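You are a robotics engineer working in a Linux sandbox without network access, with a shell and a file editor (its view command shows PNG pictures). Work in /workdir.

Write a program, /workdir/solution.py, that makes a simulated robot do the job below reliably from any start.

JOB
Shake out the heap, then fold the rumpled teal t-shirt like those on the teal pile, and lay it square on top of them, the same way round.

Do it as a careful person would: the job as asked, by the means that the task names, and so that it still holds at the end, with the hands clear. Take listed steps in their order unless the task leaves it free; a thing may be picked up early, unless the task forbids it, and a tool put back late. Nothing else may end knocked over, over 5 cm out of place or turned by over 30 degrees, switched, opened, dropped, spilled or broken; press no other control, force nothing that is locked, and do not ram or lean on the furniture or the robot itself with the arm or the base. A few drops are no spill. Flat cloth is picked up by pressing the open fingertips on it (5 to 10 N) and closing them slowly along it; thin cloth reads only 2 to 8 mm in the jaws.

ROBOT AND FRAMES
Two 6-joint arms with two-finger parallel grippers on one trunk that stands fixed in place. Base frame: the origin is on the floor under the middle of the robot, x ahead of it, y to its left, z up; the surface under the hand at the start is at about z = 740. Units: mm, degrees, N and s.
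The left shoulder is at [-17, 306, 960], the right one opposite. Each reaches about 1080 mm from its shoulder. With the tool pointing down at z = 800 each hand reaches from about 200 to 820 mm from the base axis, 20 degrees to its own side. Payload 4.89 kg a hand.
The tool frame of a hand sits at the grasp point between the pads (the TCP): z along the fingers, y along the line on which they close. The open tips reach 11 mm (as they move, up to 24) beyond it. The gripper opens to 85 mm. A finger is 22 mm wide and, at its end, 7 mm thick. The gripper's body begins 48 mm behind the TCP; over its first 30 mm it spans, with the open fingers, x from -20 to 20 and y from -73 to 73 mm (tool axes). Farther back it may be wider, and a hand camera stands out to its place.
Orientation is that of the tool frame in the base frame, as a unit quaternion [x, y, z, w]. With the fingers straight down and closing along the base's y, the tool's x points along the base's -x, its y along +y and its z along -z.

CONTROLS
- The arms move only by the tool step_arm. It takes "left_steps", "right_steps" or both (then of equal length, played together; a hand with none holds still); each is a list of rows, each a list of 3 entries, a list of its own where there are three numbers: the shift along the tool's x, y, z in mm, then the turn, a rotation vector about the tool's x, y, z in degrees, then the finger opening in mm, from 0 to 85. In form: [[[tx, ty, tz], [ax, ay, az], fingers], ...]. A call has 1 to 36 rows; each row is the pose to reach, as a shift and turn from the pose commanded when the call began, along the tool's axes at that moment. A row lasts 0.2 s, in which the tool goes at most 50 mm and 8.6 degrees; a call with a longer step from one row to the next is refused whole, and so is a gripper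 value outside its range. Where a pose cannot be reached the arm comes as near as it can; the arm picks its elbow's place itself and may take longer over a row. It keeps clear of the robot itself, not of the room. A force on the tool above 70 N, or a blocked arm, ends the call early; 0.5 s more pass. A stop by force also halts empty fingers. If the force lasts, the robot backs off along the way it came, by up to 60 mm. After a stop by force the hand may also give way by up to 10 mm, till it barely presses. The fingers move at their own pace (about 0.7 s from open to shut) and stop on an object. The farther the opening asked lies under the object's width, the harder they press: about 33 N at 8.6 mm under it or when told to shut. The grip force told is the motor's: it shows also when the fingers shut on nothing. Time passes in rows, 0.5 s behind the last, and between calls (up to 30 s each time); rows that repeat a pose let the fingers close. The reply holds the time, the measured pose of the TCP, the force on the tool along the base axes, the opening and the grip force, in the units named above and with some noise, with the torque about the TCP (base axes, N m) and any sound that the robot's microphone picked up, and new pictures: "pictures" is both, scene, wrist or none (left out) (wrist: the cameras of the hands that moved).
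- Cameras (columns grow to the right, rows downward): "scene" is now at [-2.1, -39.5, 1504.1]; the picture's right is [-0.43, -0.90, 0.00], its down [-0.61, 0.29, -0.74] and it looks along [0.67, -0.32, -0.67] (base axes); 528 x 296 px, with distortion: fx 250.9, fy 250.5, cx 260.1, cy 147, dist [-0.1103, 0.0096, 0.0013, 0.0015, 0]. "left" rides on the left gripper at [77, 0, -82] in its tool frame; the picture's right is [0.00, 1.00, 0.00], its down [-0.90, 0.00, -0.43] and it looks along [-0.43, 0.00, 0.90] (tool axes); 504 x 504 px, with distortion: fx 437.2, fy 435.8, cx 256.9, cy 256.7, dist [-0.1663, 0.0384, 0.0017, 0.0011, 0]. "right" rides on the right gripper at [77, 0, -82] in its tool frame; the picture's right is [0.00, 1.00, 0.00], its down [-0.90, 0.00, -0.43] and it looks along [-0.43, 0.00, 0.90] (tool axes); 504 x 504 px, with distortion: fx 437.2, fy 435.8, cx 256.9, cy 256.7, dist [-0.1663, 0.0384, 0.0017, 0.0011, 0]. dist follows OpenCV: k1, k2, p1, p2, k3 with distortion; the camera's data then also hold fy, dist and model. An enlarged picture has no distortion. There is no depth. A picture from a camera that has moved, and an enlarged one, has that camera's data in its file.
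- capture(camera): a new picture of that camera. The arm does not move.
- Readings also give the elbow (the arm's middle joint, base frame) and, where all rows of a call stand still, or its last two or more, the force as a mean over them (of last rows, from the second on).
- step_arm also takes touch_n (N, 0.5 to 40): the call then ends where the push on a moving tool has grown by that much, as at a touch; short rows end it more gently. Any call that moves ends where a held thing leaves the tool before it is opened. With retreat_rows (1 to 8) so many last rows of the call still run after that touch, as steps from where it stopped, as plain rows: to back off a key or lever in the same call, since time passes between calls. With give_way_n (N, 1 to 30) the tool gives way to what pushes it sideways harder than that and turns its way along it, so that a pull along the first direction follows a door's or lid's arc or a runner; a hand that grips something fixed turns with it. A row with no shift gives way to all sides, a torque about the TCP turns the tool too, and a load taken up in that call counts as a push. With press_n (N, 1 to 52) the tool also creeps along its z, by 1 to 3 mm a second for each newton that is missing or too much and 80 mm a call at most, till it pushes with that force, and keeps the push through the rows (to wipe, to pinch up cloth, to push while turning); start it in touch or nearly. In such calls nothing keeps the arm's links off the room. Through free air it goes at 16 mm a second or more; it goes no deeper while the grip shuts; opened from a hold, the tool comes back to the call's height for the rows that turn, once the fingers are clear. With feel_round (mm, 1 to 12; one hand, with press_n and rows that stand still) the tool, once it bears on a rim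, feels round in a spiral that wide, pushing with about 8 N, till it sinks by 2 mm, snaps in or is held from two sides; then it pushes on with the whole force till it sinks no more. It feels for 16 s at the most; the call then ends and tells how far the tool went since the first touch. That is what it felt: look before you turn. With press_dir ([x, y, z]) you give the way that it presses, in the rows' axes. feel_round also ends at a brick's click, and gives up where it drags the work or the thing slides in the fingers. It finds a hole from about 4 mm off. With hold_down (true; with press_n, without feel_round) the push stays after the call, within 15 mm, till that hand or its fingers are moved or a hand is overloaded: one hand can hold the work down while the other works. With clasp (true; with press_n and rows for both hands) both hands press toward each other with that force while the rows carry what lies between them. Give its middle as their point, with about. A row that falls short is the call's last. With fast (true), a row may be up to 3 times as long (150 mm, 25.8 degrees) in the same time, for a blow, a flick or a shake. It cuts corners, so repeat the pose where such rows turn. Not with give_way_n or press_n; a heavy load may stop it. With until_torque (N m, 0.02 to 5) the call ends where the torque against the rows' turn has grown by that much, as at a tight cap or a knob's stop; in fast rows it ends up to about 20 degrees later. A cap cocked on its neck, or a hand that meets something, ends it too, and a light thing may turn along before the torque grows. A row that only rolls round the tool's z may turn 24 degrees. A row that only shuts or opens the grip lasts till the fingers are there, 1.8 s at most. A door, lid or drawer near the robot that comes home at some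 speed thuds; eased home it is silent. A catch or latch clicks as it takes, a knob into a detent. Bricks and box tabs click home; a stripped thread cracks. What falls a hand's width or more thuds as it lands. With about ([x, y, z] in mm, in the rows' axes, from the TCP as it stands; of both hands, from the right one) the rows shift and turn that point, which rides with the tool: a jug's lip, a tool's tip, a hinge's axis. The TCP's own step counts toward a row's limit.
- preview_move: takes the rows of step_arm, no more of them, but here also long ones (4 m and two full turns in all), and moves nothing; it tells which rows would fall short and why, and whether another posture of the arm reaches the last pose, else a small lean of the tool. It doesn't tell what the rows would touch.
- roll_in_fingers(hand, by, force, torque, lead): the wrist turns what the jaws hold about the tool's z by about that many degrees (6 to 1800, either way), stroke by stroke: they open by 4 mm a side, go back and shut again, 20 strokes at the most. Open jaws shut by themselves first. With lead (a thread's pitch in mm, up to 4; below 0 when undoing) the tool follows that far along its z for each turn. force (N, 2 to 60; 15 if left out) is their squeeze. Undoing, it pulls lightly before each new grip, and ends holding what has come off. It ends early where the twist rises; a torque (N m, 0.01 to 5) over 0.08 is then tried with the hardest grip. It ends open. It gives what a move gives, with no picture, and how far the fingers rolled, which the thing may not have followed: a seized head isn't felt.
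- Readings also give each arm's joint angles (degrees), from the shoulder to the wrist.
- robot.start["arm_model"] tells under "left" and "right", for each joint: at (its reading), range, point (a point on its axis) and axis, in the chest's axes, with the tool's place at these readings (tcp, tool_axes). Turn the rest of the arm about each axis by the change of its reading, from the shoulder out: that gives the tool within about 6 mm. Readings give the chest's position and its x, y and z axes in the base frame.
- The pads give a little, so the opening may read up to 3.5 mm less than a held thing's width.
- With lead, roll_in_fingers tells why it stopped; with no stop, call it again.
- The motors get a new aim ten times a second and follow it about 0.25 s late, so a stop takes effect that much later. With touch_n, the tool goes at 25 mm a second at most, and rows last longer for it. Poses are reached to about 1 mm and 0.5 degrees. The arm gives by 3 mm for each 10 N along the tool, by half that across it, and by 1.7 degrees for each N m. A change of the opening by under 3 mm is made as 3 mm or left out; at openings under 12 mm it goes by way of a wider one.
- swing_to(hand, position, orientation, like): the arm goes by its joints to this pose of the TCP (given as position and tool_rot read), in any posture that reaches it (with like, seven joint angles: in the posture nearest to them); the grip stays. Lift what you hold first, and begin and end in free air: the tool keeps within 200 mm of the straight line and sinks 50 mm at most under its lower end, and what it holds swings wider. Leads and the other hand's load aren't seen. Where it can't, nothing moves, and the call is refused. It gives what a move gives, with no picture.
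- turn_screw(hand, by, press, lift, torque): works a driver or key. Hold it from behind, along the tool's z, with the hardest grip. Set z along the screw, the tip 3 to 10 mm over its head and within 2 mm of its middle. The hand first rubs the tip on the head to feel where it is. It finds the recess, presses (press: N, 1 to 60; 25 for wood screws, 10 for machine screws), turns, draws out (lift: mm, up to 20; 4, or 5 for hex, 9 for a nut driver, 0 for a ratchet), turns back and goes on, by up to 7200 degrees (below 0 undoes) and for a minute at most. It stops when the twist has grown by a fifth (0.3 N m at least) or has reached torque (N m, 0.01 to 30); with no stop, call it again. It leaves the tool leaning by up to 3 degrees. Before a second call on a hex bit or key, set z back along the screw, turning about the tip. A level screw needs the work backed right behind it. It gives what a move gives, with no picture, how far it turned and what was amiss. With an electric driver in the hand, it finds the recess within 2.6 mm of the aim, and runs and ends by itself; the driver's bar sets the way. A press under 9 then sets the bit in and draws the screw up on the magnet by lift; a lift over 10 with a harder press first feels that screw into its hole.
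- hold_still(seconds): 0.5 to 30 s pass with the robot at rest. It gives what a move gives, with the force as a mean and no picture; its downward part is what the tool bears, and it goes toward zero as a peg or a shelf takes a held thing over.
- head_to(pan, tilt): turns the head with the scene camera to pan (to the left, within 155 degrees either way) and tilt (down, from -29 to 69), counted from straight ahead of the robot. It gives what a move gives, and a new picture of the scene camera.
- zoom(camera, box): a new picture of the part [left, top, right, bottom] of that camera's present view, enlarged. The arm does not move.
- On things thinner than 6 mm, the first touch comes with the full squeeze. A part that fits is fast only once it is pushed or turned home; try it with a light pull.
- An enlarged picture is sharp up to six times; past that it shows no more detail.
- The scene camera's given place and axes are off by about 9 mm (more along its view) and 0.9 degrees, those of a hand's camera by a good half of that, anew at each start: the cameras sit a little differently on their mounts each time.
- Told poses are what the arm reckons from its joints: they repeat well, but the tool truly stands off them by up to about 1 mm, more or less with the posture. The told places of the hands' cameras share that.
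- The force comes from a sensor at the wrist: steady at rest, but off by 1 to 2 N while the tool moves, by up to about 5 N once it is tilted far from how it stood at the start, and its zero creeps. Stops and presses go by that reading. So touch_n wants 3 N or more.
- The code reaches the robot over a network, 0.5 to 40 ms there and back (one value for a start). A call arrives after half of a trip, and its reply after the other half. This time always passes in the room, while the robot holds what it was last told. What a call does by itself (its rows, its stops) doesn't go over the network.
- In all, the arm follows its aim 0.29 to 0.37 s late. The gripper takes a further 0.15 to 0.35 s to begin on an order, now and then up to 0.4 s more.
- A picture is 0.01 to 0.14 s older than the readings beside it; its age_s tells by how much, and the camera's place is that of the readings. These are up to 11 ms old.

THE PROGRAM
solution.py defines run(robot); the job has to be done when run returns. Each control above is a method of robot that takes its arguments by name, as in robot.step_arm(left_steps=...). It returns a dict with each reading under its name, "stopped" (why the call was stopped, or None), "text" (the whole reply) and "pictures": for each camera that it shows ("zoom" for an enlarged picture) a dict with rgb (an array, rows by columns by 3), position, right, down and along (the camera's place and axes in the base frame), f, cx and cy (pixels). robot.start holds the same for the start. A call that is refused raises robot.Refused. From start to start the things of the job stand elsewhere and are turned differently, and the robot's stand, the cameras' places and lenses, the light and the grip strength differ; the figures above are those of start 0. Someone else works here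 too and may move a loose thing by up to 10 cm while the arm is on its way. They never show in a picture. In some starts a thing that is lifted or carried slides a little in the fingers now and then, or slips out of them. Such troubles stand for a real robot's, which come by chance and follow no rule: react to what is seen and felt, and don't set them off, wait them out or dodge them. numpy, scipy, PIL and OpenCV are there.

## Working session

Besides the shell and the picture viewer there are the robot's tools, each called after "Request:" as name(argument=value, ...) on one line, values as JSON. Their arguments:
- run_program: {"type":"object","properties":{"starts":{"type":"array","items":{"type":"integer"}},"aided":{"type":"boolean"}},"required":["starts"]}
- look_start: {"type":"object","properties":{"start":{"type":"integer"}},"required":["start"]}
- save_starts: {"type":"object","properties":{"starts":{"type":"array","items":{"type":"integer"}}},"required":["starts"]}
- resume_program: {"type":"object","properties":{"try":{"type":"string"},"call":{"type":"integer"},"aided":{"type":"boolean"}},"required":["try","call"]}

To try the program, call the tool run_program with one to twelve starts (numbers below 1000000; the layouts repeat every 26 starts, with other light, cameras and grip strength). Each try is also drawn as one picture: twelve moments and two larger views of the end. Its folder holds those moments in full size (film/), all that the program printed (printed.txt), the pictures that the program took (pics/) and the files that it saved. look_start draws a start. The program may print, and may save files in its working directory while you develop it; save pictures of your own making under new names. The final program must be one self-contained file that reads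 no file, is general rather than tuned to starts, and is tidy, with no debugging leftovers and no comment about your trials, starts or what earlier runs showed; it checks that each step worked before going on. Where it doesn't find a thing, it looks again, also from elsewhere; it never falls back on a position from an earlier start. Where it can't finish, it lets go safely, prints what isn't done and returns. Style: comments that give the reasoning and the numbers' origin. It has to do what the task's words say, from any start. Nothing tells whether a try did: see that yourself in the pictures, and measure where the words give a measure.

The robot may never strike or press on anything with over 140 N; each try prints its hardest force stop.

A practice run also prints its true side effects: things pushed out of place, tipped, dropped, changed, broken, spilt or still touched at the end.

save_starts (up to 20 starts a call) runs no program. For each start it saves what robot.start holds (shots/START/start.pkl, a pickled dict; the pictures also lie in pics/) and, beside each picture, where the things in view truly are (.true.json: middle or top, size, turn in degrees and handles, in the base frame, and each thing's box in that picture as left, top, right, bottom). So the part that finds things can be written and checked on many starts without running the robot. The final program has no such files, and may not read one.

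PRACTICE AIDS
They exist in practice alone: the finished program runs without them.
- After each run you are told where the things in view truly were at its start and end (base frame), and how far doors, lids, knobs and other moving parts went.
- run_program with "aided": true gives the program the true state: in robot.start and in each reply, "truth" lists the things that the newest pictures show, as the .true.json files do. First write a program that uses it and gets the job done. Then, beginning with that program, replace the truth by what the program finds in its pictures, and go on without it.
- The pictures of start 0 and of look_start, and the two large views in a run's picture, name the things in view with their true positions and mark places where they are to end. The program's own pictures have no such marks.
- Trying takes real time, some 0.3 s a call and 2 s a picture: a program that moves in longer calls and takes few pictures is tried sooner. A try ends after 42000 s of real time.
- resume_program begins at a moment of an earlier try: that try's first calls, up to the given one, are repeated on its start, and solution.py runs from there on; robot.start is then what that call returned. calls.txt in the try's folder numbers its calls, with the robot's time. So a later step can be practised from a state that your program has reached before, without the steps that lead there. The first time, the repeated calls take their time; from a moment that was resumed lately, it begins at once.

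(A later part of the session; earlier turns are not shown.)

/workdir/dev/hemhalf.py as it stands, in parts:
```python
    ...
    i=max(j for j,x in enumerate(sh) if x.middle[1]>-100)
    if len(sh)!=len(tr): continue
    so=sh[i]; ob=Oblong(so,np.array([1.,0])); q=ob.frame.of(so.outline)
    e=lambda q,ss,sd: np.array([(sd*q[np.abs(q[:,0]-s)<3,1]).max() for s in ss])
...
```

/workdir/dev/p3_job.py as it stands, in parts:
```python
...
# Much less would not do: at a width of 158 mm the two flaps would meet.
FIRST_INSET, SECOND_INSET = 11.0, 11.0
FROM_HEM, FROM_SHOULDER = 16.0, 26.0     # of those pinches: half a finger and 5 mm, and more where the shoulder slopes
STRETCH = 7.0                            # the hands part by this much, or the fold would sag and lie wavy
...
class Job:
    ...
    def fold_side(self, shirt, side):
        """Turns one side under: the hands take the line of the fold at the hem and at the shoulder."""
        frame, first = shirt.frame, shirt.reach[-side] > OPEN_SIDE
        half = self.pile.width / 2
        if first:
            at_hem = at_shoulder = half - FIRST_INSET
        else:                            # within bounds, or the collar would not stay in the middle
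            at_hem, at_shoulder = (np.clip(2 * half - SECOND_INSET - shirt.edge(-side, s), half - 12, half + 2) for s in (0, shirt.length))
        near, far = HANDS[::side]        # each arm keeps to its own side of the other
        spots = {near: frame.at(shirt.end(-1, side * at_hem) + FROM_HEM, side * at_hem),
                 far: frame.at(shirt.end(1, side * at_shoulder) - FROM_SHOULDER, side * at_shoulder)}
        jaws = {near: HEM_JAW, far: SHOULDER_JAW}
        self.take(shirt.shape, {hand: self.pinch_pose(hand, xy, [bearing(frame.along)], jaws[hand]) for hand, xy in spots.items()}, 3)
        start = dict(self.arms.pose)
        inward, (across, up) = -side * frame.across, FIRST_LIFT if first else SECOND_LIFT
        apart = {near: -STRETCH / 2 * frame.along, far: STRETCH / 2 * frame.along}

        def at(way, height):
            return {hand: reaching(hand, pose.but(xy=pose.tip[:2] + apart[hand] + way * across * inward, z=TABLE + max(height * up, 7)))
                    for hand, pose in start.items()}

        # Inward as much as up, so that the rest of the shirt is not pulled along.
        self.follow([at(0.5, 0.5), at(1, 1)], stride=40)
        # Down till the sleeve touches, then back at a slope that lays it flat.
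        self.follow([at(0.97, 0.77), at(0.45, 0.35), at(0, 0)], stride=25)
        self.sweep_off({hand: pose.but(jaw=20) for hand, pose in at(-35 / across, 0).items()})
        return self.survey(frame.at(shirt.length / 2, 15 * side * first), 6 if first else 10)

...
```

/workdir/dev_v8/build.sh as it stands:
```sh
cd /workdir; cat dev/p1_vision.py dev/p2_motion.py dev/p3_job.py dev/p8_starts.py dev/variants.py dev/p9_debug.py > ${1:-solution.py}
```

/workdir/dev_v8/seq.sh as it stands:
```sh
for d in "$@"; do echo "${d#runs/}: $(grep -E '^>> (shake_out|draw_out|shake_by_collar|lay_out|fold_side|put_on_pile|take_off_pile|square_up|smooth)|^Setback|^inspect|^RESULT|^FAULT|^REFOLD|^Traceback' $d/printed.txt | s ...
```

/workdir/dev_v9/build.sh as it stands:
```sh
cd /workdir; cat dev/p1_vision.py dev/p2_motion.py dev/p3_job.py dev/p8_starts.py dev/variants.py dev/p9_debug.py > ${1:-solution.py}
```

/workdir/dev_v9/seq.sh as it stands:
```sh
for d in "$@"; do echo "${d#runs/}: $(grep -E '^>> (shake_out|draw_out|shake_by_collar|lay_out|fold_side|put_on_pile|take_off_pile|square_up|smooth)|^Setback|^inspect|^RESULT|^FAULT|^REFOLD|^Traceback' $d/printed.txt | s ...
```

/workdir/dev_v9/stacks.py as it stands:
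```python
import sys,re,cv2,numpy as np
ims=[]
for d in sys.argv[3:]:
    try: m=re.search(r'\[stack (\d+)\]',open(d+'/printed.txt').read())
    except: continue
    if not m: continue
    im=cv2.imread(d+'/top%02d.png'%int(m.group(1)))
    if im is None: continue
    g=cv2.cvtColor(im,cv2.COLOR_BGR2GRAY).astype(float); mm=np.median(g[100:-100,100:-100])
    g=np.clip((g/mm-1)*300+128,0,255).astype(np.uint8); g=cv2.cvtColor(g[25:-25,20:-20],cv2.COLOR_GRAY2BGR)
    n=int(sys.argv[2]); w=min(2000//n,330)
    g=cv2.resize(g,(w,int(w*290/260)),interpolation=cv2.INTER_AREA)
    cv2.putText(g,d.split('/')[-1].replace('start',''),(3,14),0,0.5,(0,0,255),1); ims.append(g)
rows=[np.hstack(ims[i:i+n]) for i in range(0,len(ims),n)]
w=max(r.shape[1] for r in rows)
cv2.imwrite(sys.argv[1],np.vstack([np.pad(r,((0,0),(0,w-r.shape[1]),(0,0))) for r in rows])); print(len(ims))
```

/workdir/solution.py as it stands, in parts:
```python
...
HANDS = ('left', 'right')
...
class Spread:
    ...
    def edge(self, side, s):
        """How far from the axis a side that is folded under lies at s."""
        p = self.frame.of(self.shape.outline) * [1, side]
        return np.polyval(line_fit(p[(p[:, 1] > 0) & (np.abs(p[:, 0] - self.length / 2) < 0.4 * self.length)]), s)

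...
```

```bash
cd /workdir; python3 - <<'E'
s=open('dev/hemhalf.py').read()
s=s.replace("    if len(sh)!=len(tr): continue\n","    j=max(j for j,x in enumerate(tr) if x['centre'][1]>-100)\n    if i+1>=len(sh): continue\n").replace("tr[i]","tr[j]").replace("tr[i+1]","tr[j+1]")
open('dev/hemhalf.py','w').write(s)
E
python3 dev/hemhalf.py runs/027_* runs/029_* runs/030_* | sed 's/\. / /g; s/\.\]/]/g' | cut -c1-190
```

```text
182 yaw    5 strip L [92 90 90 91 91] R [96 90 88 92 89] hemc [ 36 -30] -> [ 51 -18] open   2 shift  13 | L [ 86  89  94 101 100] R [91 91 92 94 96] out  8  4
183 yaw  -20 strip L [98 93 92 90 90] R [98 95 91 90 90] hemc [ 32 -69] -> [ 31 -60] open  -5 shift   4 | L [83 84 89 91 91] R [93 94 97 99 98] out  3  2
184 yaw    7 strip L [87 92 91 88 84] R [98 92 89 90 92] hemc [ 21 -41] -> [ 32 -58] open  14 shift  -3 | L [86 87 90 92 92] R [89 88 91 92 94] out  2  3
185 yaw    3 strip L [92 96 96 88 86] R [103  96  92  89  96] hemc [ 65 -72] -> [ 59 -75] open  -2 shift  -5 | L [89 91 90 92 89] R [ 91  92  98 104 105] out  1  7
186 yaw    0 strip L [81 88 90 85 83] R [94 88 84 87 95] hemc [ 10 -32] -> [ 30 -24] open   6 shift  14 | L [79 81 89 92 92] R [89 89 90 91 90] out  3  1
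187 yaw  -10 strip L [101  96  94  89  87] R [97 97 92 89 92] hemc [ 43 -48] -> [ 45 -46] open  -0 shift   2 | L [ 93  90  96 100  99] R [87 88 88 88 91] out  4  3
188 yaw   22 strip L [94 93 94 94 93] R [100  95  92  96  98] hemc [ 22 -45] -> [  2 -44] open -10 shift -10 | L [94 90 90 88 86] R [ 96 103 107 110 111] out  5  4
189 yaw   -6 strip L [93 95 94 92 92] R [97 94 92 93 92] hemc [ 24 -37] -> [ 29 -40] open   4 shift   1 | L [86 86 88 90 90] R [ 92  96 100 104 106] out  3  6
190 yaw  -14 strip L [93 94 92 92 91] R [95 93 90 93 94] hemc [ 24 -46] -> [ 36 -58] open  12 shift  -0 | L [80 81 90 95 94] R [ 92  97 103 107 110] out  5  7
191 yaw   -8 strip L [104  99  97  95  90] R [103 101  95  96  99] hemc [ 48 -51] -> [ 30 -44] open -13 shift  -6 | L [88 91 95 96 95] R [ 96  98 101 101 101] out  2  1
192 yaw    6 strip L [92 92 93 89 87] R [96 93 90 90 89] hemc [ 29 -46] -> [ 18 -38] open -10 shift  -1 | L [90 90 89 89 86] R [85 87 91 91 94] out  3  3
207 yaw   17 strip L [97 94 90 84 80] R [103  95  86  85  88] hemc [ 36 -66] -> [ 89 -39] open  13 shift  40 | L [ 87  93 100 109 109] R [82 86 88 89 90] out 11  2
193 yaw    6 strip L [97 98 97 93 92] R [101  97  96  95  94] hemc [ 44 -37] -> [ 47 -26] open  -4 shift   7 | L [91 88 90 94 89] R [ 94  97 100 101 101] out  4  2
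194 yaw  -22 strip L [96 95 95 91 89] R [98 95 93 92 95] hemc [ 27 -52] -> [ 17 -62] open   0 shift -11 | L [89 87 89 93 93] R [ 91  95 100 110 111] out  4 12
195 yaw    2 strip L [95 94 95 93 90] R [97 95 92 95 99] hemc [ 38 -47] -> [ 37 -34] open  -7 shift   6 | L [96 93 94 96 94] R [87 91 95 96 98] out  4  4
196 yaw    7 strip L [90 89 89 88 86] R [93 90 87 89 89] hemc [ 19 -26] -> [45 10] open  -5 shift  31 | L [86 88 93 96 92] R [88 84 87 88 89] out  4  2
197 yaw    4 strip L [93 94 92 88 86] R [99 94 88 90 90] hemc [ 36 -48] -> [ 35 -31] open  -9 shift   8 | L [85 88 89 89 90] R [83 90 93 98 99] out  1  6
199 yaw  -14 strip L [95 98 96 97 98] R [101  97  96  98  97] hemc [ 40 -55] -> [ 51 -77] open  17 shift  -5 | L [84 85 90 95 95] R [ 98 104 110 116 116] out  5  8
201 yaw   -5 strip L [99 95 92 89 90] R [103  96  92  92  88] hemc [ 46 -54] -> [ 85 -58] open  21 shift  17 | L [ 94  94 100 102 103] R [ 88  95 104 114 114] out  4 12
202 yaw  -15 strip L [101  96  95  91  87] R [111  98  90  93  91] hemc [ 42 -80] -> [ 44 -63] open  -7 shift   9 | L [90 84 85 84 84] R [ 92  96 102 102 102] out  7  1
203 yaw   17 strip L [89 89 90 87 85] R [97 90 85 90 92] hemc [ 20 -42] -> [ 26 -39] open   2 shift   5 | L [85 86 88 90 88] R [84 89 93 96 97] out  2  4
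204 yaw   18 strip L [102  94  88  88  85] R [97 94 89 86 87] hemc [ 42 -50] -> [ 33 -25] open -17 shift   8 | L [86 86 89 92 90] R [84 84 86 87 89] out  4  3
200 yaw  -15 strip L [90 88 85 83 82] R [92 88 84 85 86] hemc [ 24 -31] -> [ 25 -38] open   4 shift  -3 | L [81 80 82 83 84] R [85 91 95 99 99] out  1  4
205 yaw   -4 strip L [86 84 84 86 88] R [88 84 83 87 90] hemc [ 11 -26] -> [ 44 -23] open  15 shift  17 | L [ 77  85  94 103 101] R [85 89 92 96 98] out  9  7
206 yaw  -12 strip L [88 86 87 87 88] R [95 87 84 89 89] hemc [ 19 -43] -> [ 20 -26] open  -8 shift   9 | L [ 88  92 100 103 101] R [82 84 85 90 92] out  3  7
208 yaw    5 strip L [83 87 89 86 84] R [91 86 87 87 86] hemc [ 24 -19] -> [22 -2] open -10 shift   7 | L [83 87 94 98 98] R [88 92 90 89 90] out  5  2
209 yaw  -20 strip L [90 89 88 86 86] R [92 88 88 87 86] hemc [ 27 -33] -> [ 30 -33] open   1 shift   2 | L [80 80 84 88 89] R [84 87 89 90 91] out  6  3
210 yaw    7 strip L [88 86 84 84 83] R [86 86 85 83 86] hemc [  5 -21] -> [  8 -38] open  10 shift  -7 | L [75 78 84 88 88] R [84 85 89 91 93] out  5  4
211 yaw    3 strip L [89 85 86 84 82] R [88 87 83 87 85] hemc [ 13 -38] -> [ 20 -35] open   2 shift   5 | L [88 87 89 93 93] R [ 79  89  94 102 101] out  5  8
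212 yaw    0 strip L [82 81 83 86 90] R [85 81 84 85 87] hemc [ 12 -24] -> [ 26 -24] open   7 shift   7 | L [75 79 83 87 90] R [87 87 87 90 92] out  8  5
213 yaw  -10 strip L [91 89 87 82 81] R [96 90 84 85 86] hemc [ 13 -43] -> [ 14 -71] open  15 shift -14 | L [78 79 82 83 83] R [ 86  97 101 108  94] out  2 13
215 yaw   -6 strip L [83 84 81 77 79] R [88 83 80 80 82] hemc [  7 -29] -> [  9 -36] open   5 shift  -3 | L [76 79 83 84 85] R [81 81 85 86 87] out  2  3
227 yaw   -5 strip L [94 92 91 86 83] R [95 92 87 87 85] hemc [ 22 -48] -> [ 28 -52] open   5 shift   1 | L [85 86 87 88 88] R [88 86 89 89 89] out  2  1
233 yaw   17 strip L [88 88 86 84 83] R [98 88 83 85 88] hemc [ 16 -45] -> [ 29 -27] open  -3 shift  15 | L [81 83 86 91 90] R [86 88 88 90 94] out  5  5
```

```bash
cd /workdir; for d in $(grep -l '>> square_up' runs/02[3-9]_*/printed.txt); do echo $d | sed 's/.printed.txt//'; grep -E '^    excess|>> square_up|>> smooth|>> take_off' $d | cut -c1-120 | head -6; done 2>/dev/null | head -90; grep -n "def square_up" -A14 dev_v9/p3_job.py | head -30
```

```text
runs/023_start166
    excess [ 2.5 20.9 -6.6 -4. ] overhang 6.2 collar [105.1 -14.7] print 3640
>> square_up t 144.6
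    excess [ 2.6 18.7 -6.6 -3.7] overhang 5.8 collar [105.1 -14.5] print 3651
>> take_off_pile t 151.8
    excess [ 1.9 -3.5  1.2 -9.6] overhang 2.6 collar [112.8  -8.3] print 3911
runs/023_start173
    excess [ 2.9  2.8 -5.7  4.9] overhang 7.1 collar [108.5  -7.8] print 3514
>> take_off_pile t 156.6
    excess [ 2.2 -9.3 -0.7 13.7] overhang 7.1 collar [109.5  14.8] print 3481
>> square_up t 419.3
    excess [ 2.4 -9.6 -1.6 13.7] overhang 6.5 collar [109.1  14.1] print 3479
runs/023_start175
    excess [-3.2 -6.6 -2.   0. ] overhang 4.6 collar [108.5   9.7] print 3563
>> take_off_pile t 155.2
    excess [ 0.4 -7.9 -0.6 15. ] overhang 7.2 collar [109.7   8.8] print 3642
>> square_up t 552.6
    excess [ 0.3 -8.7 -0.5 15. ] overhang 6.6 collar [109.6   8.6] print 3649
runs/027_start185
    excess [ 3.2 -1.5 -4.2 15.2] overhang 7.0 collar [104.6 -30.2] print 3288 pleat -5.1 -32.7
>> square_up t 161.9
    excess [ 3.2 -1.7 -4.4 14.7] overhang 6.4 collar [104.4 -30. ] print 3274 pleat -5.4 -32.6
>> take_off_pile t 168.8
    excess [ 3.2  6.1 -6.2 -3. ] overhang 3.7 collar [106.9   4.6] print 3352 pleat 0 4.6
runs/027_start190
    excess [-2.5 11.3 -1.8  1.6] overhang 5.3 collar [111.5  -9.9] print 3500 pleat 7.1 -9.6
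>> square_up t 155.8
    excess [-2.5  9.  -1.8  1.1] overhang 4.4 collar [111.5  -8.6] print 3536 pleat 8.1 -9.5
runs/027_start207
    excess [ 6.1 -7.6 -5.7 16.5] overhang 2.7 collar [107.2  -0.8] print 3671 pleat 4.1 -1.2
>> square_up t 163.9
    excess [ 6.7 -7.5 -5.6 15.5] overhang 2.6 collar [107.2  -1.9] print 3679 pleat 5.0 -1.4
runs/029_start194
    excess [-1.6 14.  -1.9 -1.9] overhang 6.9 collar [111.7   0.1] print 3411 pleat 3.3 0.0
>> square_up t 164.2
    excess [-1.2  9.9 -1.9 -2.1] overhang 6.5 collar [111.9   0.2] print 3459 pleat 4.0 0.5
runs/029_start199
    excess [-2.6 16.9  5.3  0.2] overhang 4.6 collar [118.8  -6.2] print 3463 pleat 5.7 -6.7
>> square_up t 159.6
    excess [-2.3 16.1  5.3  0.4] overhang 4.5 collar [118.6  -6.4] print 3471 pleat 5.8 -6.7
runs/029_start201
    excess [ 1.1 20.4 -8.   8.1] overhang 5.7 collar [105.6   0.9] print 3439 pleat 3.1 1.0
>> square_up t 153.8
    excess [ 1.3 19.  -7.2  8.9] overhang 6.0 collar [105.5   1.2] print 3390 pleat 6.2 1.2
526:    def square_up(self, stack):
527-        """Nudges in the shoulders, which widen in the air. A push of over 25 mm would raise a crease."""
528-        p = self.pile.frame.of(stack.outline)
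529-        stages = [{}, {}, {}, {}, {}, {}]
530-        for hand in HANDS:
531-            s, w = p[np.argmax(SIDE[hand] * p[:, 1])] * [1, SIDE[hand]]
532-            # The fingers are 22 mm wide; most of a push springs back.
533-            push = np.clip(2.5 * (w - self.pile.width / 2 - 4), -5, 25)
534-            for stage, (beside, height) in zip(stages, ((35, 150), (35, 14), (15, 14), (11 - push, 14), (35, 14), (35, 150))):
535-                stage[hand] = self.on_pile_at(np.clip(s, -40, 65), height, w + beside, 20, 30)[hand]
536-        self.arms.move({hand: [stage[hand] for stage in stages] for hand in HANDS})
537-
538-    def smooth(self, stack, by, middle):
539-        """Pulls out a pleat that runs down from the collar: the fingertips press on both shoulders and part."""
540-        s = self.pile.frame.of(collar_of(stack, self.pile.frame))[0] - 42    # both open fingertips then stand on cloth
```

```bash
cd /workdir; rm -rf dev_v10; cp -r dev dev_v10; python3 - <<'E'
p='dev/p3_job.py'; s=open(p).read()
s=s.replace("FIRST_INSET, SECOND_INSET = 11.0, 11.0\n","FIRST_INSET, SECOND_INSET = 9.5, 8.0\nTAPER = 5.5                              # of each side toward the hem, so that the hem half stays hidden if it lands askew\n")
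old=s[s.index("        half = self.pile.width / 2\n        if first:"):s.index("        near, far = HANDS[::side]")]
new='''        ends = (0, self.pile.width / 2 - TAPER), (shirt.length, self.pile.width / 2)         # s, and half the width there
        if first:
            at_hem, at_shoulder = (half - FIRST_INSET for _, half in ends)
        else:                            # within bounds, or the collar would not stay in the middle
            at_hem, at_shoulder = (np.clip(2 * half - SECOND_INSET - shirt.edge(-side, s), half - 11, half + 3) for s, half in ends)
'''
s=s.replace(old,new)
open(p,'w').write(s)
E
sh dev/build.sh; python3 dev/mock.py solution.py 3 2>&1 | grep -v '^ *$' | tail -3 | cut -c1-160
```

```text
>> put_down t 116.8 True
RESULT None
[end] real 1 t 121 L z1074.0 F0.0 o85.0 g30 R z1124.0 F0.0 o85.0 g30
```

Request:
run_program(starts=[214,216,217,218,219,220,221,222,223,224,225,228], aided=true)

```text
start 214: the program ran to its end; ended at 172 s after 62 calls; force stops 0; side effects: none; picture: runs/031_start214/film.png
truly, at the start (base frame, mm): teal t-shirt middle [724.0, -357.0, 772.0], its own corners (two of the hem, then the upper outer ends) [[645.0, -345.0, 741.0], [718.0, -352.0, 741.0], [752.0, -463.0, 741.0], [686.0, -270.0, 741.0]], the middle of its top edge [801.0, -396.0, 745.0], 21% lying open; folded teal t-shirt middle [417.0, -271.0, 777.0], turned -68.0 degrees; folded teal t-shirt middle [420.0, -278.0, 756.0], turned -71.0 degrees; shirt board middle [418.0, -276.0, 743.0], turned -70.0 degrees
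truly, at the end (base frame, mm): teal t-shirt middle [411.0, -280.0, 801.0], its own corners (two of the hem, then the upper outer ends) [[492.0, -220.0, 798.0], [503.0, -276.0, 798.0], [427.0, -219.0, 810.0], [457.0, -308.0, 807.0]], the middle of its top edge [517.0, -239.0, 789.0], 26% lying open; folded teal t-shirt middle [417.0, -271.0, 777.0], turned -68.0 degrees; folded teal t-shirt middle [420.0, -278.0, 756.0], turned -71.0 degrees; shirt board middle [418.0, -276.0, 743.0], turned -70.0 degrees

start 216: the program ran to its end; ended at 173 s after 63 calls; force stops 0; side effects: none; picture: runs/031_start216/film.png
truly, at the start (base frame, mm): teal t-shirt middle [732.0, -418.0, 772.0], its own corners (two of the hem, then the upper outer ends) [[653.0, -407.0, 741.0], [726.0, -413.0, 741.0], [762.0, -524.0, 741.0], [692.0, -332.0, 741.0]], the middle of its top edge [810.0, -456.0, 745.0], 21% lying open; folded teal t-shirt middle [403.0, -367.0, 777.0], turned -104.0 degrees; folded teal t-shirt middle [399.0, -377.0, 756.0], turned -107.0 degrees; shirt board middle [401.0, -372.0, 743.0], turned -105.0 degrees
truly, at the end (base frame, mm): teal t-shirt middle [390.0, -364.0, 802.0], its own corners (two of the hem, then the upper outer ends) [[487.0, -377.0, 803.0], [481.0, -418.0, 798.0], [443.0, -342.0, 807.0], [415.0, -374.0, 804.0]], the middle of its top edge [496.0, -389.0, 799.0], 27% lying open; folded teal t-shirt middle [403.0, -367.0, 777.0], turned -104.0 degrees; folded teal t-shirt middle [399.0, -377.0, 756.0], turned -107.0 degrees; shirt board middle [401.0, -372.0, 743.0], turned -105.0 degrees

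start 217: the program ran to its end; ended at 171 s after 63 calls; force stops 0; side effects: none; picture: runs/031_start217/film.png
truly, at the start (base frame, mm): teal t-shirt middle [751.0, -403.0, 772.0], its own corners (two of the hem, then the upper outer ends) [[674.0, -386.0, 741.0], [746.0, -398.0, 741.0], [772.0, -511.0, 741.0], [719.0, -314.0, 741.0]], the middle of its top edge [826.0, -448.0, 745.0], 21% lying open; folded teal t-shirt middle [413.0, -303.0, 777.0], turned -98.0 degrees; folded teal t-shirt middle [410.0, -317.0, 756.0], turned -100.0 degrees; shirt board middle [411.0, -308.0, 743.0], turned -99.0 degrees
truly, at the end (base frame, mm): teal t-shirt middle [397.0, -301.0, 802.0], its own corners (two of the hem, then the upper outer ends) [[497.0, -300.0, 798.0], [489.0, -347.0, 797.0], [433.0, -259.0, 800.0], [427.0, -348.0, 802.0]], the middle of its top edge [508.0, -309.0, 794.0], 26% lying open; folded teal t-shirt middle [412.0, -303.0, 777.0], turned -98.0 degrees; folded teal t-shirt middle [410.0, -317.0, 756.0], turned -100.0 degrees; shirt board middle [411.0, -308.0, 743.0], turned -99.0 degrees

start 218: the program ran to its end; ended at 165 s after 60 calls; force stops 0; side effects: none; picture: runs/031_start218/film.png
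truly, at the start (base frame, mm): teal t-shirt middle [761.0, -390.0, 772.0], its own corners (two of the hem, then the upper outer ends) [[682.0, -396.0, 741.0], [754.0, -386.0, 741.0], [813.0, -487.0, 741.0], [704.0, -314.0, 741.0]], the middle of its top edge [845.0, -410.0, 745.0], 21% lying open; folded teal t-shirt middle [431.0, -284.0, 777.0], turned -84.0 degrees; folded teal t-shirt middle [433.0, -289.0, 756.0], turned -87.0 degrees; shirt board middle [431.0, -289.0, 743.0], turned -86.0 degrees
truly, at the end (base frame, mm): teal t-shirt middle [419.0, -286.0, 801.0], its own corners (two of the hem, then the upper outer ends) [[512.0, -251.0, 795.0], [506.0, -298.0, 799.0], [455.0, -238.0, 802.0], [456.0, -311.0, 798.0]], the middle of its top edge [528.0, -273.0, 789.0], 26% lying open; folded teal t-shirt middle [431.0, -284.0, 777.0], turned -84.0 degrees; folded teal t-shirt middle [433.0, -289.0, 756.0], turned -87.0 degrees; shirt board middle [430.0, -289.0, 743.0], turned -86.0 degrees

start 219: the program ran to its end; ended at 167 s after 59 calls; force stops 0; side effects: none; picture: runs/031_start219/film.png
truly, at the start (base frame, mm): teal t-shirt middle [732.0, -434.0, 772.0], its own corners (two of the hem, then the upper outer ends) [[653.0, -427.0, 741.0], [726.0, -430.0, 741.0], [767.0, -539.0, 741.0], [689.0, -350.0, 741.0]], the middle of its top edge [812.0, -469.0, 745.0], 21% lying open; folded teal t-shirt middle [436.0, -293.0, 777.0], turned -84.0 degrees; folded teal t-shirt middle [438.0, -298.0, 756.0], turned -87.0 degrees; shirt board middle [435.0, -298.0, 743.0], turned -86.0 degrees
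truly, at the end (base frame, mm): teal t-shirt middle [424.0, -297.0, 802.0], its own corners (two of the hem, then the upper outer ends) [[519.0, -262.0, 797.0], [518.0, -320.0, 809.0], [450.0, -254.0, 812.0], [445.0, -305.0, 798.0]], the middle of its top edge [533.0, -284.0, 790.0], 26% lying open; folded teal t-shirt middle [436.0, -293.0, 777.0], turned -84.0 degrees; folded teal t-shirt middle [438.0, -298.0, 756.0], turned -87.0 degrees; shirt board middle [435.0, -298.0, 743.0], turned -86.0 degrees

start 220: the program ran to its end; ended at 158 s after 59 calls; force stops 0; side effects: none; picture: runs/031_start220/film.png
truly, at the start (base frame, mm): teal t-shirt middle [734.0, -442.0, 772.0], its own corners (two of the hem, then the upper outer ends) [[658.0, -466.0, 741.0], [726.0, -441.0, 741.0], [805.0, -526.0, 741.0], [662.0, -381.0, 741.0]], the middle of its top edge [821.0, -445.0, 745.0], 21% lying open; folded teal t-shirt middle [405.0, -360.0, 777.0], turned -112.0 degrees; folded teal t-shirt middle [399.0, -364.0, 756.0], turned -114.0 degrees; shirt board middle [402.0, -365.0, 743.0], turned -113.0 degrees
truly, at the end (base frame, mm): teal t-shirt middle [393.0, -357.0, 802.0], its own corners (two of the hem, then the upper outer ends) [[489.0, -387.0, 799.0], [467.0, -426.0, 797.0], [450.0, -346.0, 809.0], [405.0, -397.0, 807.0]], the middle of its top edge [499.0, -386.0, 799.0], 27% lying open; folded teal t-shirt middle [405.0, -360.0, 777.0], turned -112.0 degrees; folded teal t-shirt middle [399.0, -364.0, 756.0], turned -114.0 degrees; shirt board middle [402.0, -365.0, 743.0], turned -113.0 degrees

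start 221: the program ran to its end; ended at 161 s after 61 calls; force stops 0; side effects: none; picture: runs/031_start221/film.png
truly, at the start (base frame, mm): teal t-shirt middle [710.0, -346.0, 772.0], its own corners (two of the hem, then the upper outer ends) [[633.0, -328.0, 741.0], [705.0, -341.0, 741.0], [730.0, -455.0, 741.0], [679.0, -257.0, 741.0]], the middle of its top edge [784.0, -392.0, 745.0], 21% lying open; folded teal t-shirt middle [458.0, -242.0, 777.0], turned -88.0 degrees; folded teal t-shirt middle [457.0, -250.0, 756.0], turned -91.0 degrees; shirt board middle [456.0, -247.0, 743.0], turned -89.0 degrees
truly, at the end (base frame, mm): teal t-shirt middle [443.0, -245.0, 801.0], its own corners (two of the hem, then the upper outer ends) [[532.0, -237.0, 798.0], [533.0, -265.0, 798.0], [464.0, -212.0, 808.0], [472.0, -289.0, 805.0]], the middle of its top edge [554.0, -233.0, 789.0], 26% lying open; folded teal t-shirt middle [457.0, -242.0, 777.0], turned -88.0 degrees; folded teal t-shirt middle [457.0, -250.0, 756.0], turned -91.0 degrees; shirt board middle [456.0, -247.0, 743.0], turned -89.0 degrees

start 222: the program ran to its end; ended at 173 s after 61 calls; force stops 0; side effects: none; picture: runs/031_start222/film.png
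truly, at the start (base frame, mm): teal t-shirt middle [653.0, -448.0, 772.0], its own corners (two of the hem, then the upper outer ends) [[573.0, -447.0, 741.0], [646.0, -444.0, 741.0], [695.0, -550.0, 741.0], [603.0, -367.0, 741.0]], the middle of its top edge [735.0, -477.0, 745.0], 20% lying open; folded teal t-shirt middle [397.0, -297.0, 777.0], turned -83.0 degrees; folded teal t-shirt middle [399.0, -301.0, 756.0], turned -85.0 degrees; shirt board middle [396.0, -302.0, 743.0], turned -84.0 degrees
truly, at the end (base frame, mm): teal t-shirt middle [393.0, -290.0, 800.0], its own corners (two of the hem, then the upper outer ends) [[484.0, -216.0, 791.0], [482.0, -300.0, 802.0], [438.0, -249.0, 800.0], [478.0, -273.0, 794.0]], the middle of its top edge [492.0, -288.0, 789.0], 28% lying open; folded teal t-shirt middle [380.0, -301.0, 777.0], turned -80.0 degrees; folded teal t-shirt middle [399.0, -301.0, 756.0], turned -85.0 degrees; shirt board middle [396.0, -302.0, 743.0], turned -84.0 degrees

start 223: the program ran to its end; ended at 173 s after 60 calls; force stops 0; side effects: none; picture: runs/031_start223/film.png
truly, at the start (base frame, mm): teal t-shirt middle [754.0, -437.0, 772.0], its own corners (two of the hem, then the upper outer ends) [[676.0, -429.0, 741.0], [748.0, -433.0, 741.0], [787.0, -543.0, 741.0], [713.0, -352.0, 741.0]], the middle of its top edge [833.0, -474.0, 745.0], 20% lying open; folded teal t-shirt middle [401.0, -288.0, 777.0], turned -86.0 degrees; folded teal t-shirt middle [403.0, -294.0, 756.0], turned -89.0 degrees; shirt board middle [400.0, -293.0, 743.0], turned -88.0 degrees
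truly, at the end (base frame, mm): teal t-shirt middle [389.0, -290.0, 801.0], its own corners (two of the hem, then the upper outer ends) [[476.0, -291.0, 798.0], [480.0, -313.0, 800.0], [431.0, -247.0, 802.0], [429.0, -322.0, 804.0]], the middle of its top edge [499.0, -274.0, 789.0], 26% lying open; folded teal t-shirt middle [401.0, -288.0, 777.0], turned -86.0 degrees; folded teal t-shirt middle [403.0, -294.0, 756.0], turned -89.0 degrees; shirt board middle [400.0, -293.0, 743.0], turned -88.0 degrees

start 224: the program ran to its end; ended at 170 s after 61 calls; force stops 0; side effects: none; picture: runs/031_start224/film.png
truly, at the start (base frame, mm): teal t-shirt middle [700.0, -473.0, 772.0], its own corners (two of the hem, then the upper outer ends) [[622.0, -489.0, 741.0], [692.0, -471.0, 741.0], [763.0, -564.0, 741.0], [634.0, -405.0, 741.0]], the middle of its top edge [786.0, -484.0, 745.0], 21% lying open; folded teal t-shirt middle [406.0, -270.0, 777.0], turned -85.0 degrees; folded teal t-shirt middle [408.0, -276.0, 756.0], turned -88.0 degrees; shirt board middle [405.0, -275.0, 743.0], turned -86.0 degrees
truly, at the end (base frame, mm): teal t-shirt middle [400.0, -274.0, 802.0], its own corners (two of the hem, then the upper outer ends) [[489.0, -255.0, 799.0], [494.0, -295.0, 799.0], [431.0, -229.0, 810.0], [431.0, -287.0, 797.0]], the middle of its top edge [511.0, -266.0, 789.0], 27% lying open; folded teal t-shirt middle [406.0, -270.0, 777.0], turned -85.0 degrees; folded teal t-shirt middle [408.0, -276.0, 756.0], turned -88.0 degrees; shirt board middle [405.0, -275.0, 743.0], turned -86.0 degrees

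start 225: the program ran to its end; ended at 165 s after 60 calls; force stops 0; side effects: none; picture: runs/031_start225/film.png
truly, at the start (base frame, mm): teal t-shirt middle [651.0, -451.0, 772.0], its own corners (two of the hem, then the upper outer ends) [[572.0, -446.0, 741.0], [645.0, -447.0, 741.0], [689.0, -555.0, 741.0], [605.0, -368.0, 741.0]], the middle of its top edge [732.0, -484.0, 745.0], 21% lying open; folded teal t-shirt middle [387.0, -320.0, 777.0], turned -104.0 degrees; folded teal t-shirt middle [383.0, -330.0, 756.0], turned -106.0 degrees; shirt board middle [384.0, -325.0, 743.0], turned -105.0 degrees
truly, at the end (base frame, mm): teal t-shirt middle [379.0, -320.0, 800.0], its own corners (two of the hem, then the upper outer ends) [[487.0, -293.0, 795.0], [455.0, -380.0, 797.0], [425.0, -300.0, 805.0], [388.0, -344.0, 798.0]], the middle of its top edge [489.0, -345.0, 791.0], 28% lying open; folded teal t-shirt middle [387.0, -320.0, 777.0], turned -103.0 degrees; folded teal t-shirt middle [383.0, -330.0, 756.0], turned -106.0 degrees; shirt board middle [384.0, -325.0, 743.0], turned -105.0 degrees

start 228: the program ran to its end; ended at 160 s after 59 calls; force stops 0; side effects: none; picture: runs/031_start228/film.png
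truly, at the start (base frame, mm): teal t-shirt middle [685.0, -469.0, 772.0], its own corners (two of the hem, then the upper outer ends) [[608.0, -449.0, 741.0], [679.0, -464.0, 741.0], [702.0, -578.0, 741.0], [656.0, -379.0, 741.0]], the middle of its top edge [758.0, -516.0, 745.0], 20% lying open; folded teal t-shirt middle [425.0, -297.0, 777.0], turned -105.0 degrees; folded teal t-shirt middle [421.0, -306.0, 756.0], turned -108.0 degrees; shirt board middle [422.0, -302.0, 743.0], turned -106.0 degrees
truly, at the end (base frame, mm): teal t-shirt middle [410.0, -297.0, 800.0], its own corners (two of the hem, then the upper outer ends) [[505.0, -300.0, 798.0], [486.0, -363.0, 798.0], [473.0, -294.0, 807.0], [441.0, -323.0, 797.0]], the middle of its top edge [520.0, -315.0, 789.0], 28% lying open; folded teal t-shirt middle [425.0, -297.0, 777.0], turned -105.0 degrees; folded teal t-shirt middle [421.0, -306.0, 756.0], turned -108.0 degrees; shirt board middle [422.0, -302.0, 743.0], turned -106.0 degrees
```

```bash
cd /workdir; sh dev/seq.sh runs/031_* 2>&1 | cut -c1-170; python3 dev/judge.py runs/031_* 2>&1 | sed 's/\. / /g; s/\.\]/]/g; s/NL.*w /w /; s/| strip.*| stack/|/' | cut -c1-200; python3 dev/hemhalf.py runs/031_* | sed 's/\. / /g; s/\.\]/]/g' | cut -c1-190; grep -E 'REPINCH|NOT APART|Setback' runs/031_*/printed.txt | cut -c1-150; python3 dev/stacks.py view/a.png 4 runs/031_*
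```

```text
031_start214: S L F F P ok RESULT None 
031_start216: S L F F P ok RESULT None 
031_start217: S L F F P ok RESULT None 
031_start218: S L F F P ok RESULT None 
031_start219: S L F F P ok RESULT None 
031_start220: S L F F P ok RESULT None 
031_start221: S L F F P ok RESULT None 
031_start222: S L F F P sq ok RESULT None 
031_start223: S L F F P ok RESULT None 
031_start224: S L F F P ok RESULT None 
031_start225: S L F F P ok RESULT None 
031_start228: S L F F P ok RESULT None 
214 FL [100  80] FR [ 97 -93] w 173/147 neck [105  -8] top 821 | [155 166 172 176 178] [179 230] 0.89
216 FL [89 91] FR [ 87 -85] w 177/169 neck [96  1] top 825 | [169 172 179 183 181] [184 221] 0.91
217 FL [84 97] FR [ 96 -81] w 178/165 neck [96  7] top 823 | [164 170 176 180 182] [182 223] 0.90
218 FL [95 89] FR [ 93 -88] w 177/153 neck [98  1] top 823 | [156 162 171 178 180] [182 223] 0.88
219 FL [99 79] FR [ 94 -89] w 168/166 neck [97 -1] top 826 | [168 171 176 179 180] [182 231] 0.90
220 FL [83 99] FR [ 94 -82] w 181/171 neck [97 11] top 823 | [169 174 185 191 189] [191 222] 0.89
221 FL [88 91] FR [ 97 -82] w 173/148 neck [96  6] top 821 | [160 164 169 175 177] [178 228] 0.90
222 FL [ 80 122] FR [ 92 -99] w 221/158 neck [95 -3] top 822 | [172 178 198 210 216] [217 228] 0.83
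223 FL [92 92] FR [ 94 -92] w 184/157 neck [99  7] top 822 | [156 163 171 181 183] [183 226] 0.88
224 FL [95 90] FR [ 96 -91] w 181/155 neck [105  -5] top 822 | [159 168 174 182 185] [185 227] 0.89
225 FL [99 88] FR [ 99 -95] w 183/168 neck [105   0] top 820 | [172 177 183 194 200] [200 224] 0.87
228 FL [95 86] FR [  89 -103] w 189/167 neck [96  7] top 823 | [170 177 186 192 193] [194 226] 0.88
214 yaw   22 strip L [87 86 84 84 84] R [89 86 83 84 88] hemc [  7 -20] -> [ 19 -37] open  15 shift  -2 | L [73 77 79 80 81] R [82 89 92 96 98] out  1  5
216 yaw  -14 strip L [88 86 86 84 84] R [91 86 82 87 86] hemc [ 15 -38] -> [ 11 -31] open  -6 shift   2 | L [87 86 91 95 95] R [81 86 88 88 88] out  3  1
217 yaw   -8 strip L [81 83 84 83 86] R [86 82 83 84 88] hemc [ 12 -28] -> [ 15 -33] open   4 shift  -1 | L [78 84 89 92 93] R [87 86 86 88 89] out  4  2
218 yaw    6 strip L [81 82 81 82 82] R [84 81 80 82 86] hemc [ -5 -18] -> [ 24 -22] open  17 shift  13 | L [76 79 85 90 90] R [79 83 87 89 91] out  5  5
219 yaw    6 strip L [89 88 87 88 88] R [94 89 85 90 94] hemc [ 20 -26] -> [ 22 -35] open   6 shift  -3 | L [79 80 83 84 83] R [89 91 93 95 98] out  1  4
220 yaw  -22 strip L [81 87 87 88 89] R [89 86 84 89 94] hemc [ 10 -31] -> [  6 -38] open   2 shift  -5 | L [84 84 92 95 96] R [85 90 93 95 94] out  4  3
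221 yaw    2 strip L [83 87 86 82 84] R [89 86 85 83 84] hemc [  2 -23] -> [  2 -26] open   2 shift  -1 | L [75 77 81 85 87] R [85 87 89 90 91] out  7  3
222 yaw    7 strip L [81 84 84 82 82] R [86 84 82 83 84] hemc [  0 -17] -> [ 70 -13] open  33 shift  37 | L [ 84  91 106 118 121] R [87 87 92 97 99] out 15  8
223 yaw    4 strip L [79 75 79 85 89] R [81 76 79 84 87] hemc [-10 -13] -> [ -8 -30] open  10 shift  -8 | L [76 79 83 89 90] R [80 84 87 92 92] out  7  5
224 yaw    5 strip L [83 85 85 87 87] R [89 85 84 88 90] hemc [  2 -25] -> [  8 -33] open   7 shift  -1 | L [77 79 82 87 88] R [82 90 92 95 97] out  6  4
225 yaw  -14 strip L [85 87 88 89 91] R [91 88 87 91 96] hemc [ 19 -24] -> [ 50 -42] open  25 shift   7 | L [ 82  87  89  97 100] R [ 90  91  93  97 100] out 11  6
228 yaw  -15 strip L [85 85 87 88 92] R [88 86 85 90 91] hemc [ 12 -29] -> [ 18 -48] open  12 shift  -6 | L [81 85 88 90 90] R [ 89  93  98 102 104] out  2  6
runs/031_start217/printed.txt:[REPINCH left] real 653 t 70 L z766.4 F7.2 o2.8 g12 R z767.0 F4.6 o4.0 g12
12
```

View /workdir/view/a.png

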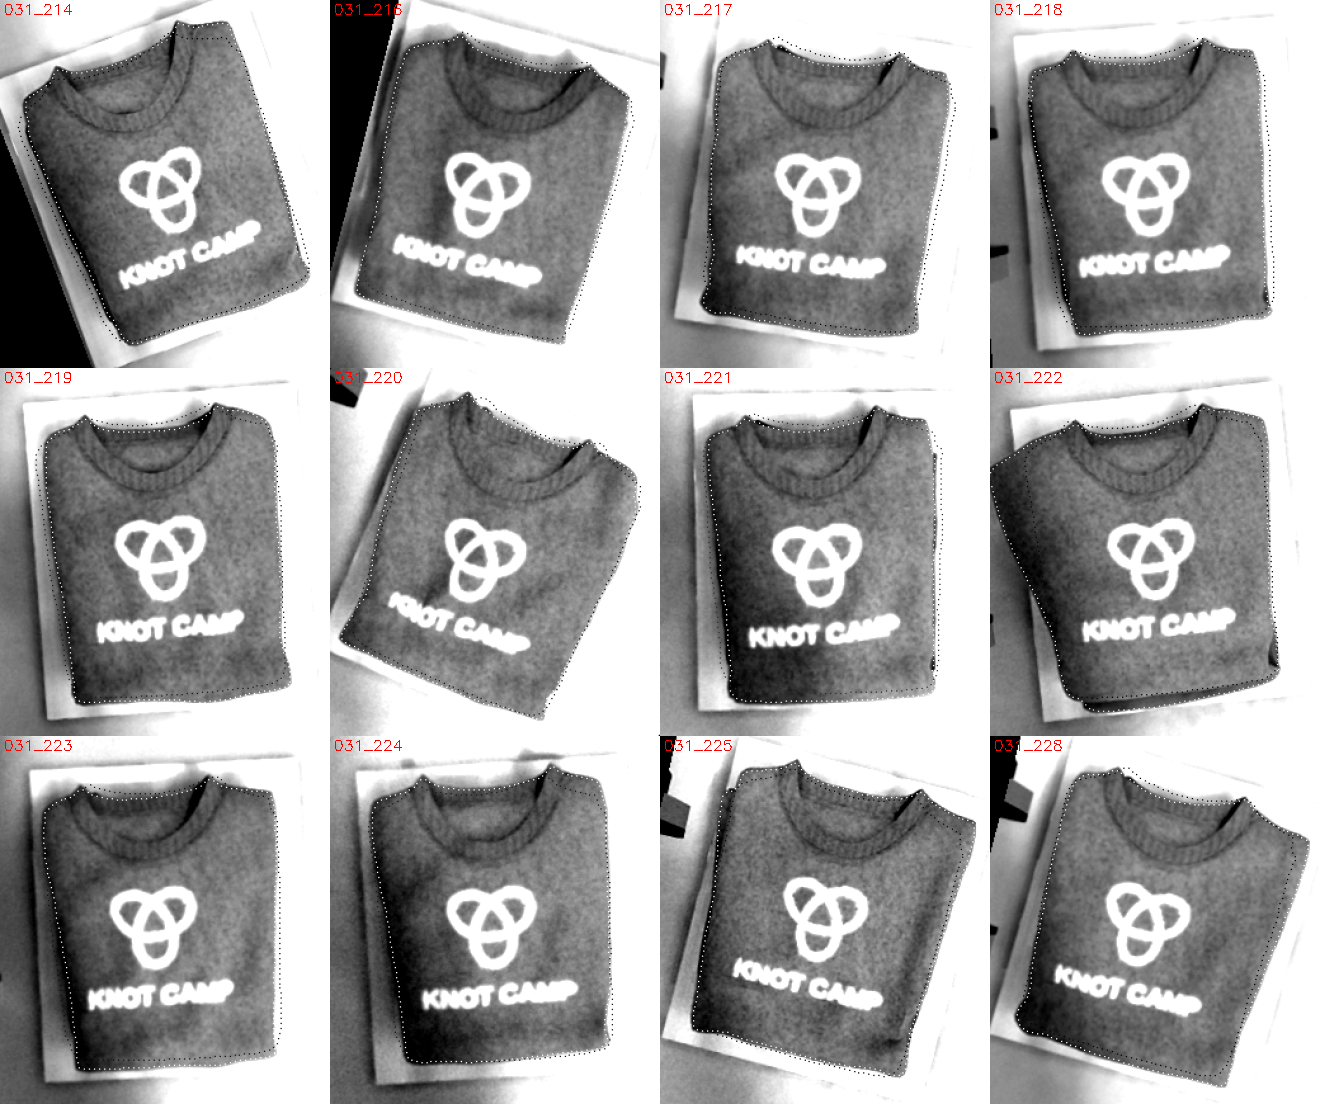

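```bash
cd /workdir; grep -v '^ *$' runs/031_start222/printed.txt | sed '/solution.py/,$d' | grep -vE '^    truth|shift|^\[survey|lifted|tips' | cut -c1-170 | tail -22; ls runs/031_start222 | tr '\n' ' '; tail -22 runs/031_start222/calls.txt | cut -c1-150
```

```text
    spread True 431.9 [286.9 105. ] -1.3 L [150. 157. 160. 178. 187. 164.] R [164. 159. 157. 181. 180. 167.] hem True
>> fold_side t 91.9 1
[pinched] real 967 t 103 L z766.7 F5.8 o4.0 g15 R z766.0 F7.0 o3.2 g40
    spread True 436.6 [283.9 119.9] -1.7 L [80. 78. 80. 79. 82. 85.] R [159. 159. 158. 188. 187. 174.] hem False
>> fold_side t 115.4 -1
[pinched] real 1125 t 122 L z766.0 F6.8 o3.2 g40 R z766.3 F4.6 o3.6 g40
    spread True 434.6 [282.   96.3] -0.0 L [81. 82. 81. 78. 77. 76.] R [86. 85. 85. 85. 88. 90.] hem False
>> put_on_pile t 133.6
pile [ 394.6 -299.1] 7.4 180.2 222.8 top 778.2 print 3708
    piles  [([397.0, -297.0, 777.0], -83.0), ([399.0, -301.0, 756.0], -85.0), ([396.0, -302.0, 743.0], -84.0)]
[pinched] real 1415 t 145 L z769.0 F6.3 o3.6 g40 R z768.0 F6.0 o6.5 g25
[stack 6] real 1627 t 161 L z1023.9 F0.7 o23.6 g0 R z1130.3 F-0.4 o23.9 g0
    piles  [([380.0, -301.0, 777.0], -80.0), ([399.0, -301.0, 756.0], -85.0), ([396.0, -302.0, 743.0], -84.0)]
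    excess [ 6.1  0.9 -5.9 25.9] overhang 5.2 collar [109.7  -1.1] print 3499 pleat 4.7 -0.9
>> square_up t 161.4
[stack 7] real 1642 t 167 L z1023.9 F1.2 o23.6 g0 R z1130.3 F-0.4 o23.9 g0
    piles  [([380.0, -301.0, 777.0], -80.0), ([399.0, -301.0, 756.0], -85.0), ([396.0, -302.0, 743.0], -84.0)]
    excess [ 6.2  0.3 -6.3 22.8] overhang 4.5 collar [109.   -1.6] print 3495 pleat 5.2 -1.2
inspect None
>> put_down t 167.4 True
RESULT None
[end] real 1645 t 173 L z1073.9 F1.0 o85.1 g0 R z1122.5 F-0.9 o85.1 g0
calls.txt film film.png lift03.png lift04.png pics printed.txt shape01.pkl shape02.pkl shape03.pkl shape04.pkl shape05.pkl shape06.pkl shape07.pkl side08.png solution.py top01.png top02.png top03.png top04.png top05.png top06.png top07.png 40 118.9 s step_arm
41 120.2 s step_arm
42 122.2 s step_arm
43 124.3 s step_arm
44 127.2 s step_arm
45 130.3 s step_arm
46 133.6 s step_arm
47 135.8 s step_arm
48 138.0 s step_arm
49 139.4 s step_arm
50 140.7 s step_arm
51 145.2 s step_arm
52 147.2 s step_arm
53 150.6 s step_arm
54 154.8 s step_arm
55 158.5 s step_arm
56 161.4 s step_arm
57 165.4 s step_arm
58 167.4 s step_arm
59 169.4 s step_arm
60 172.7 s step_arm
61 172.7 s zoom
```

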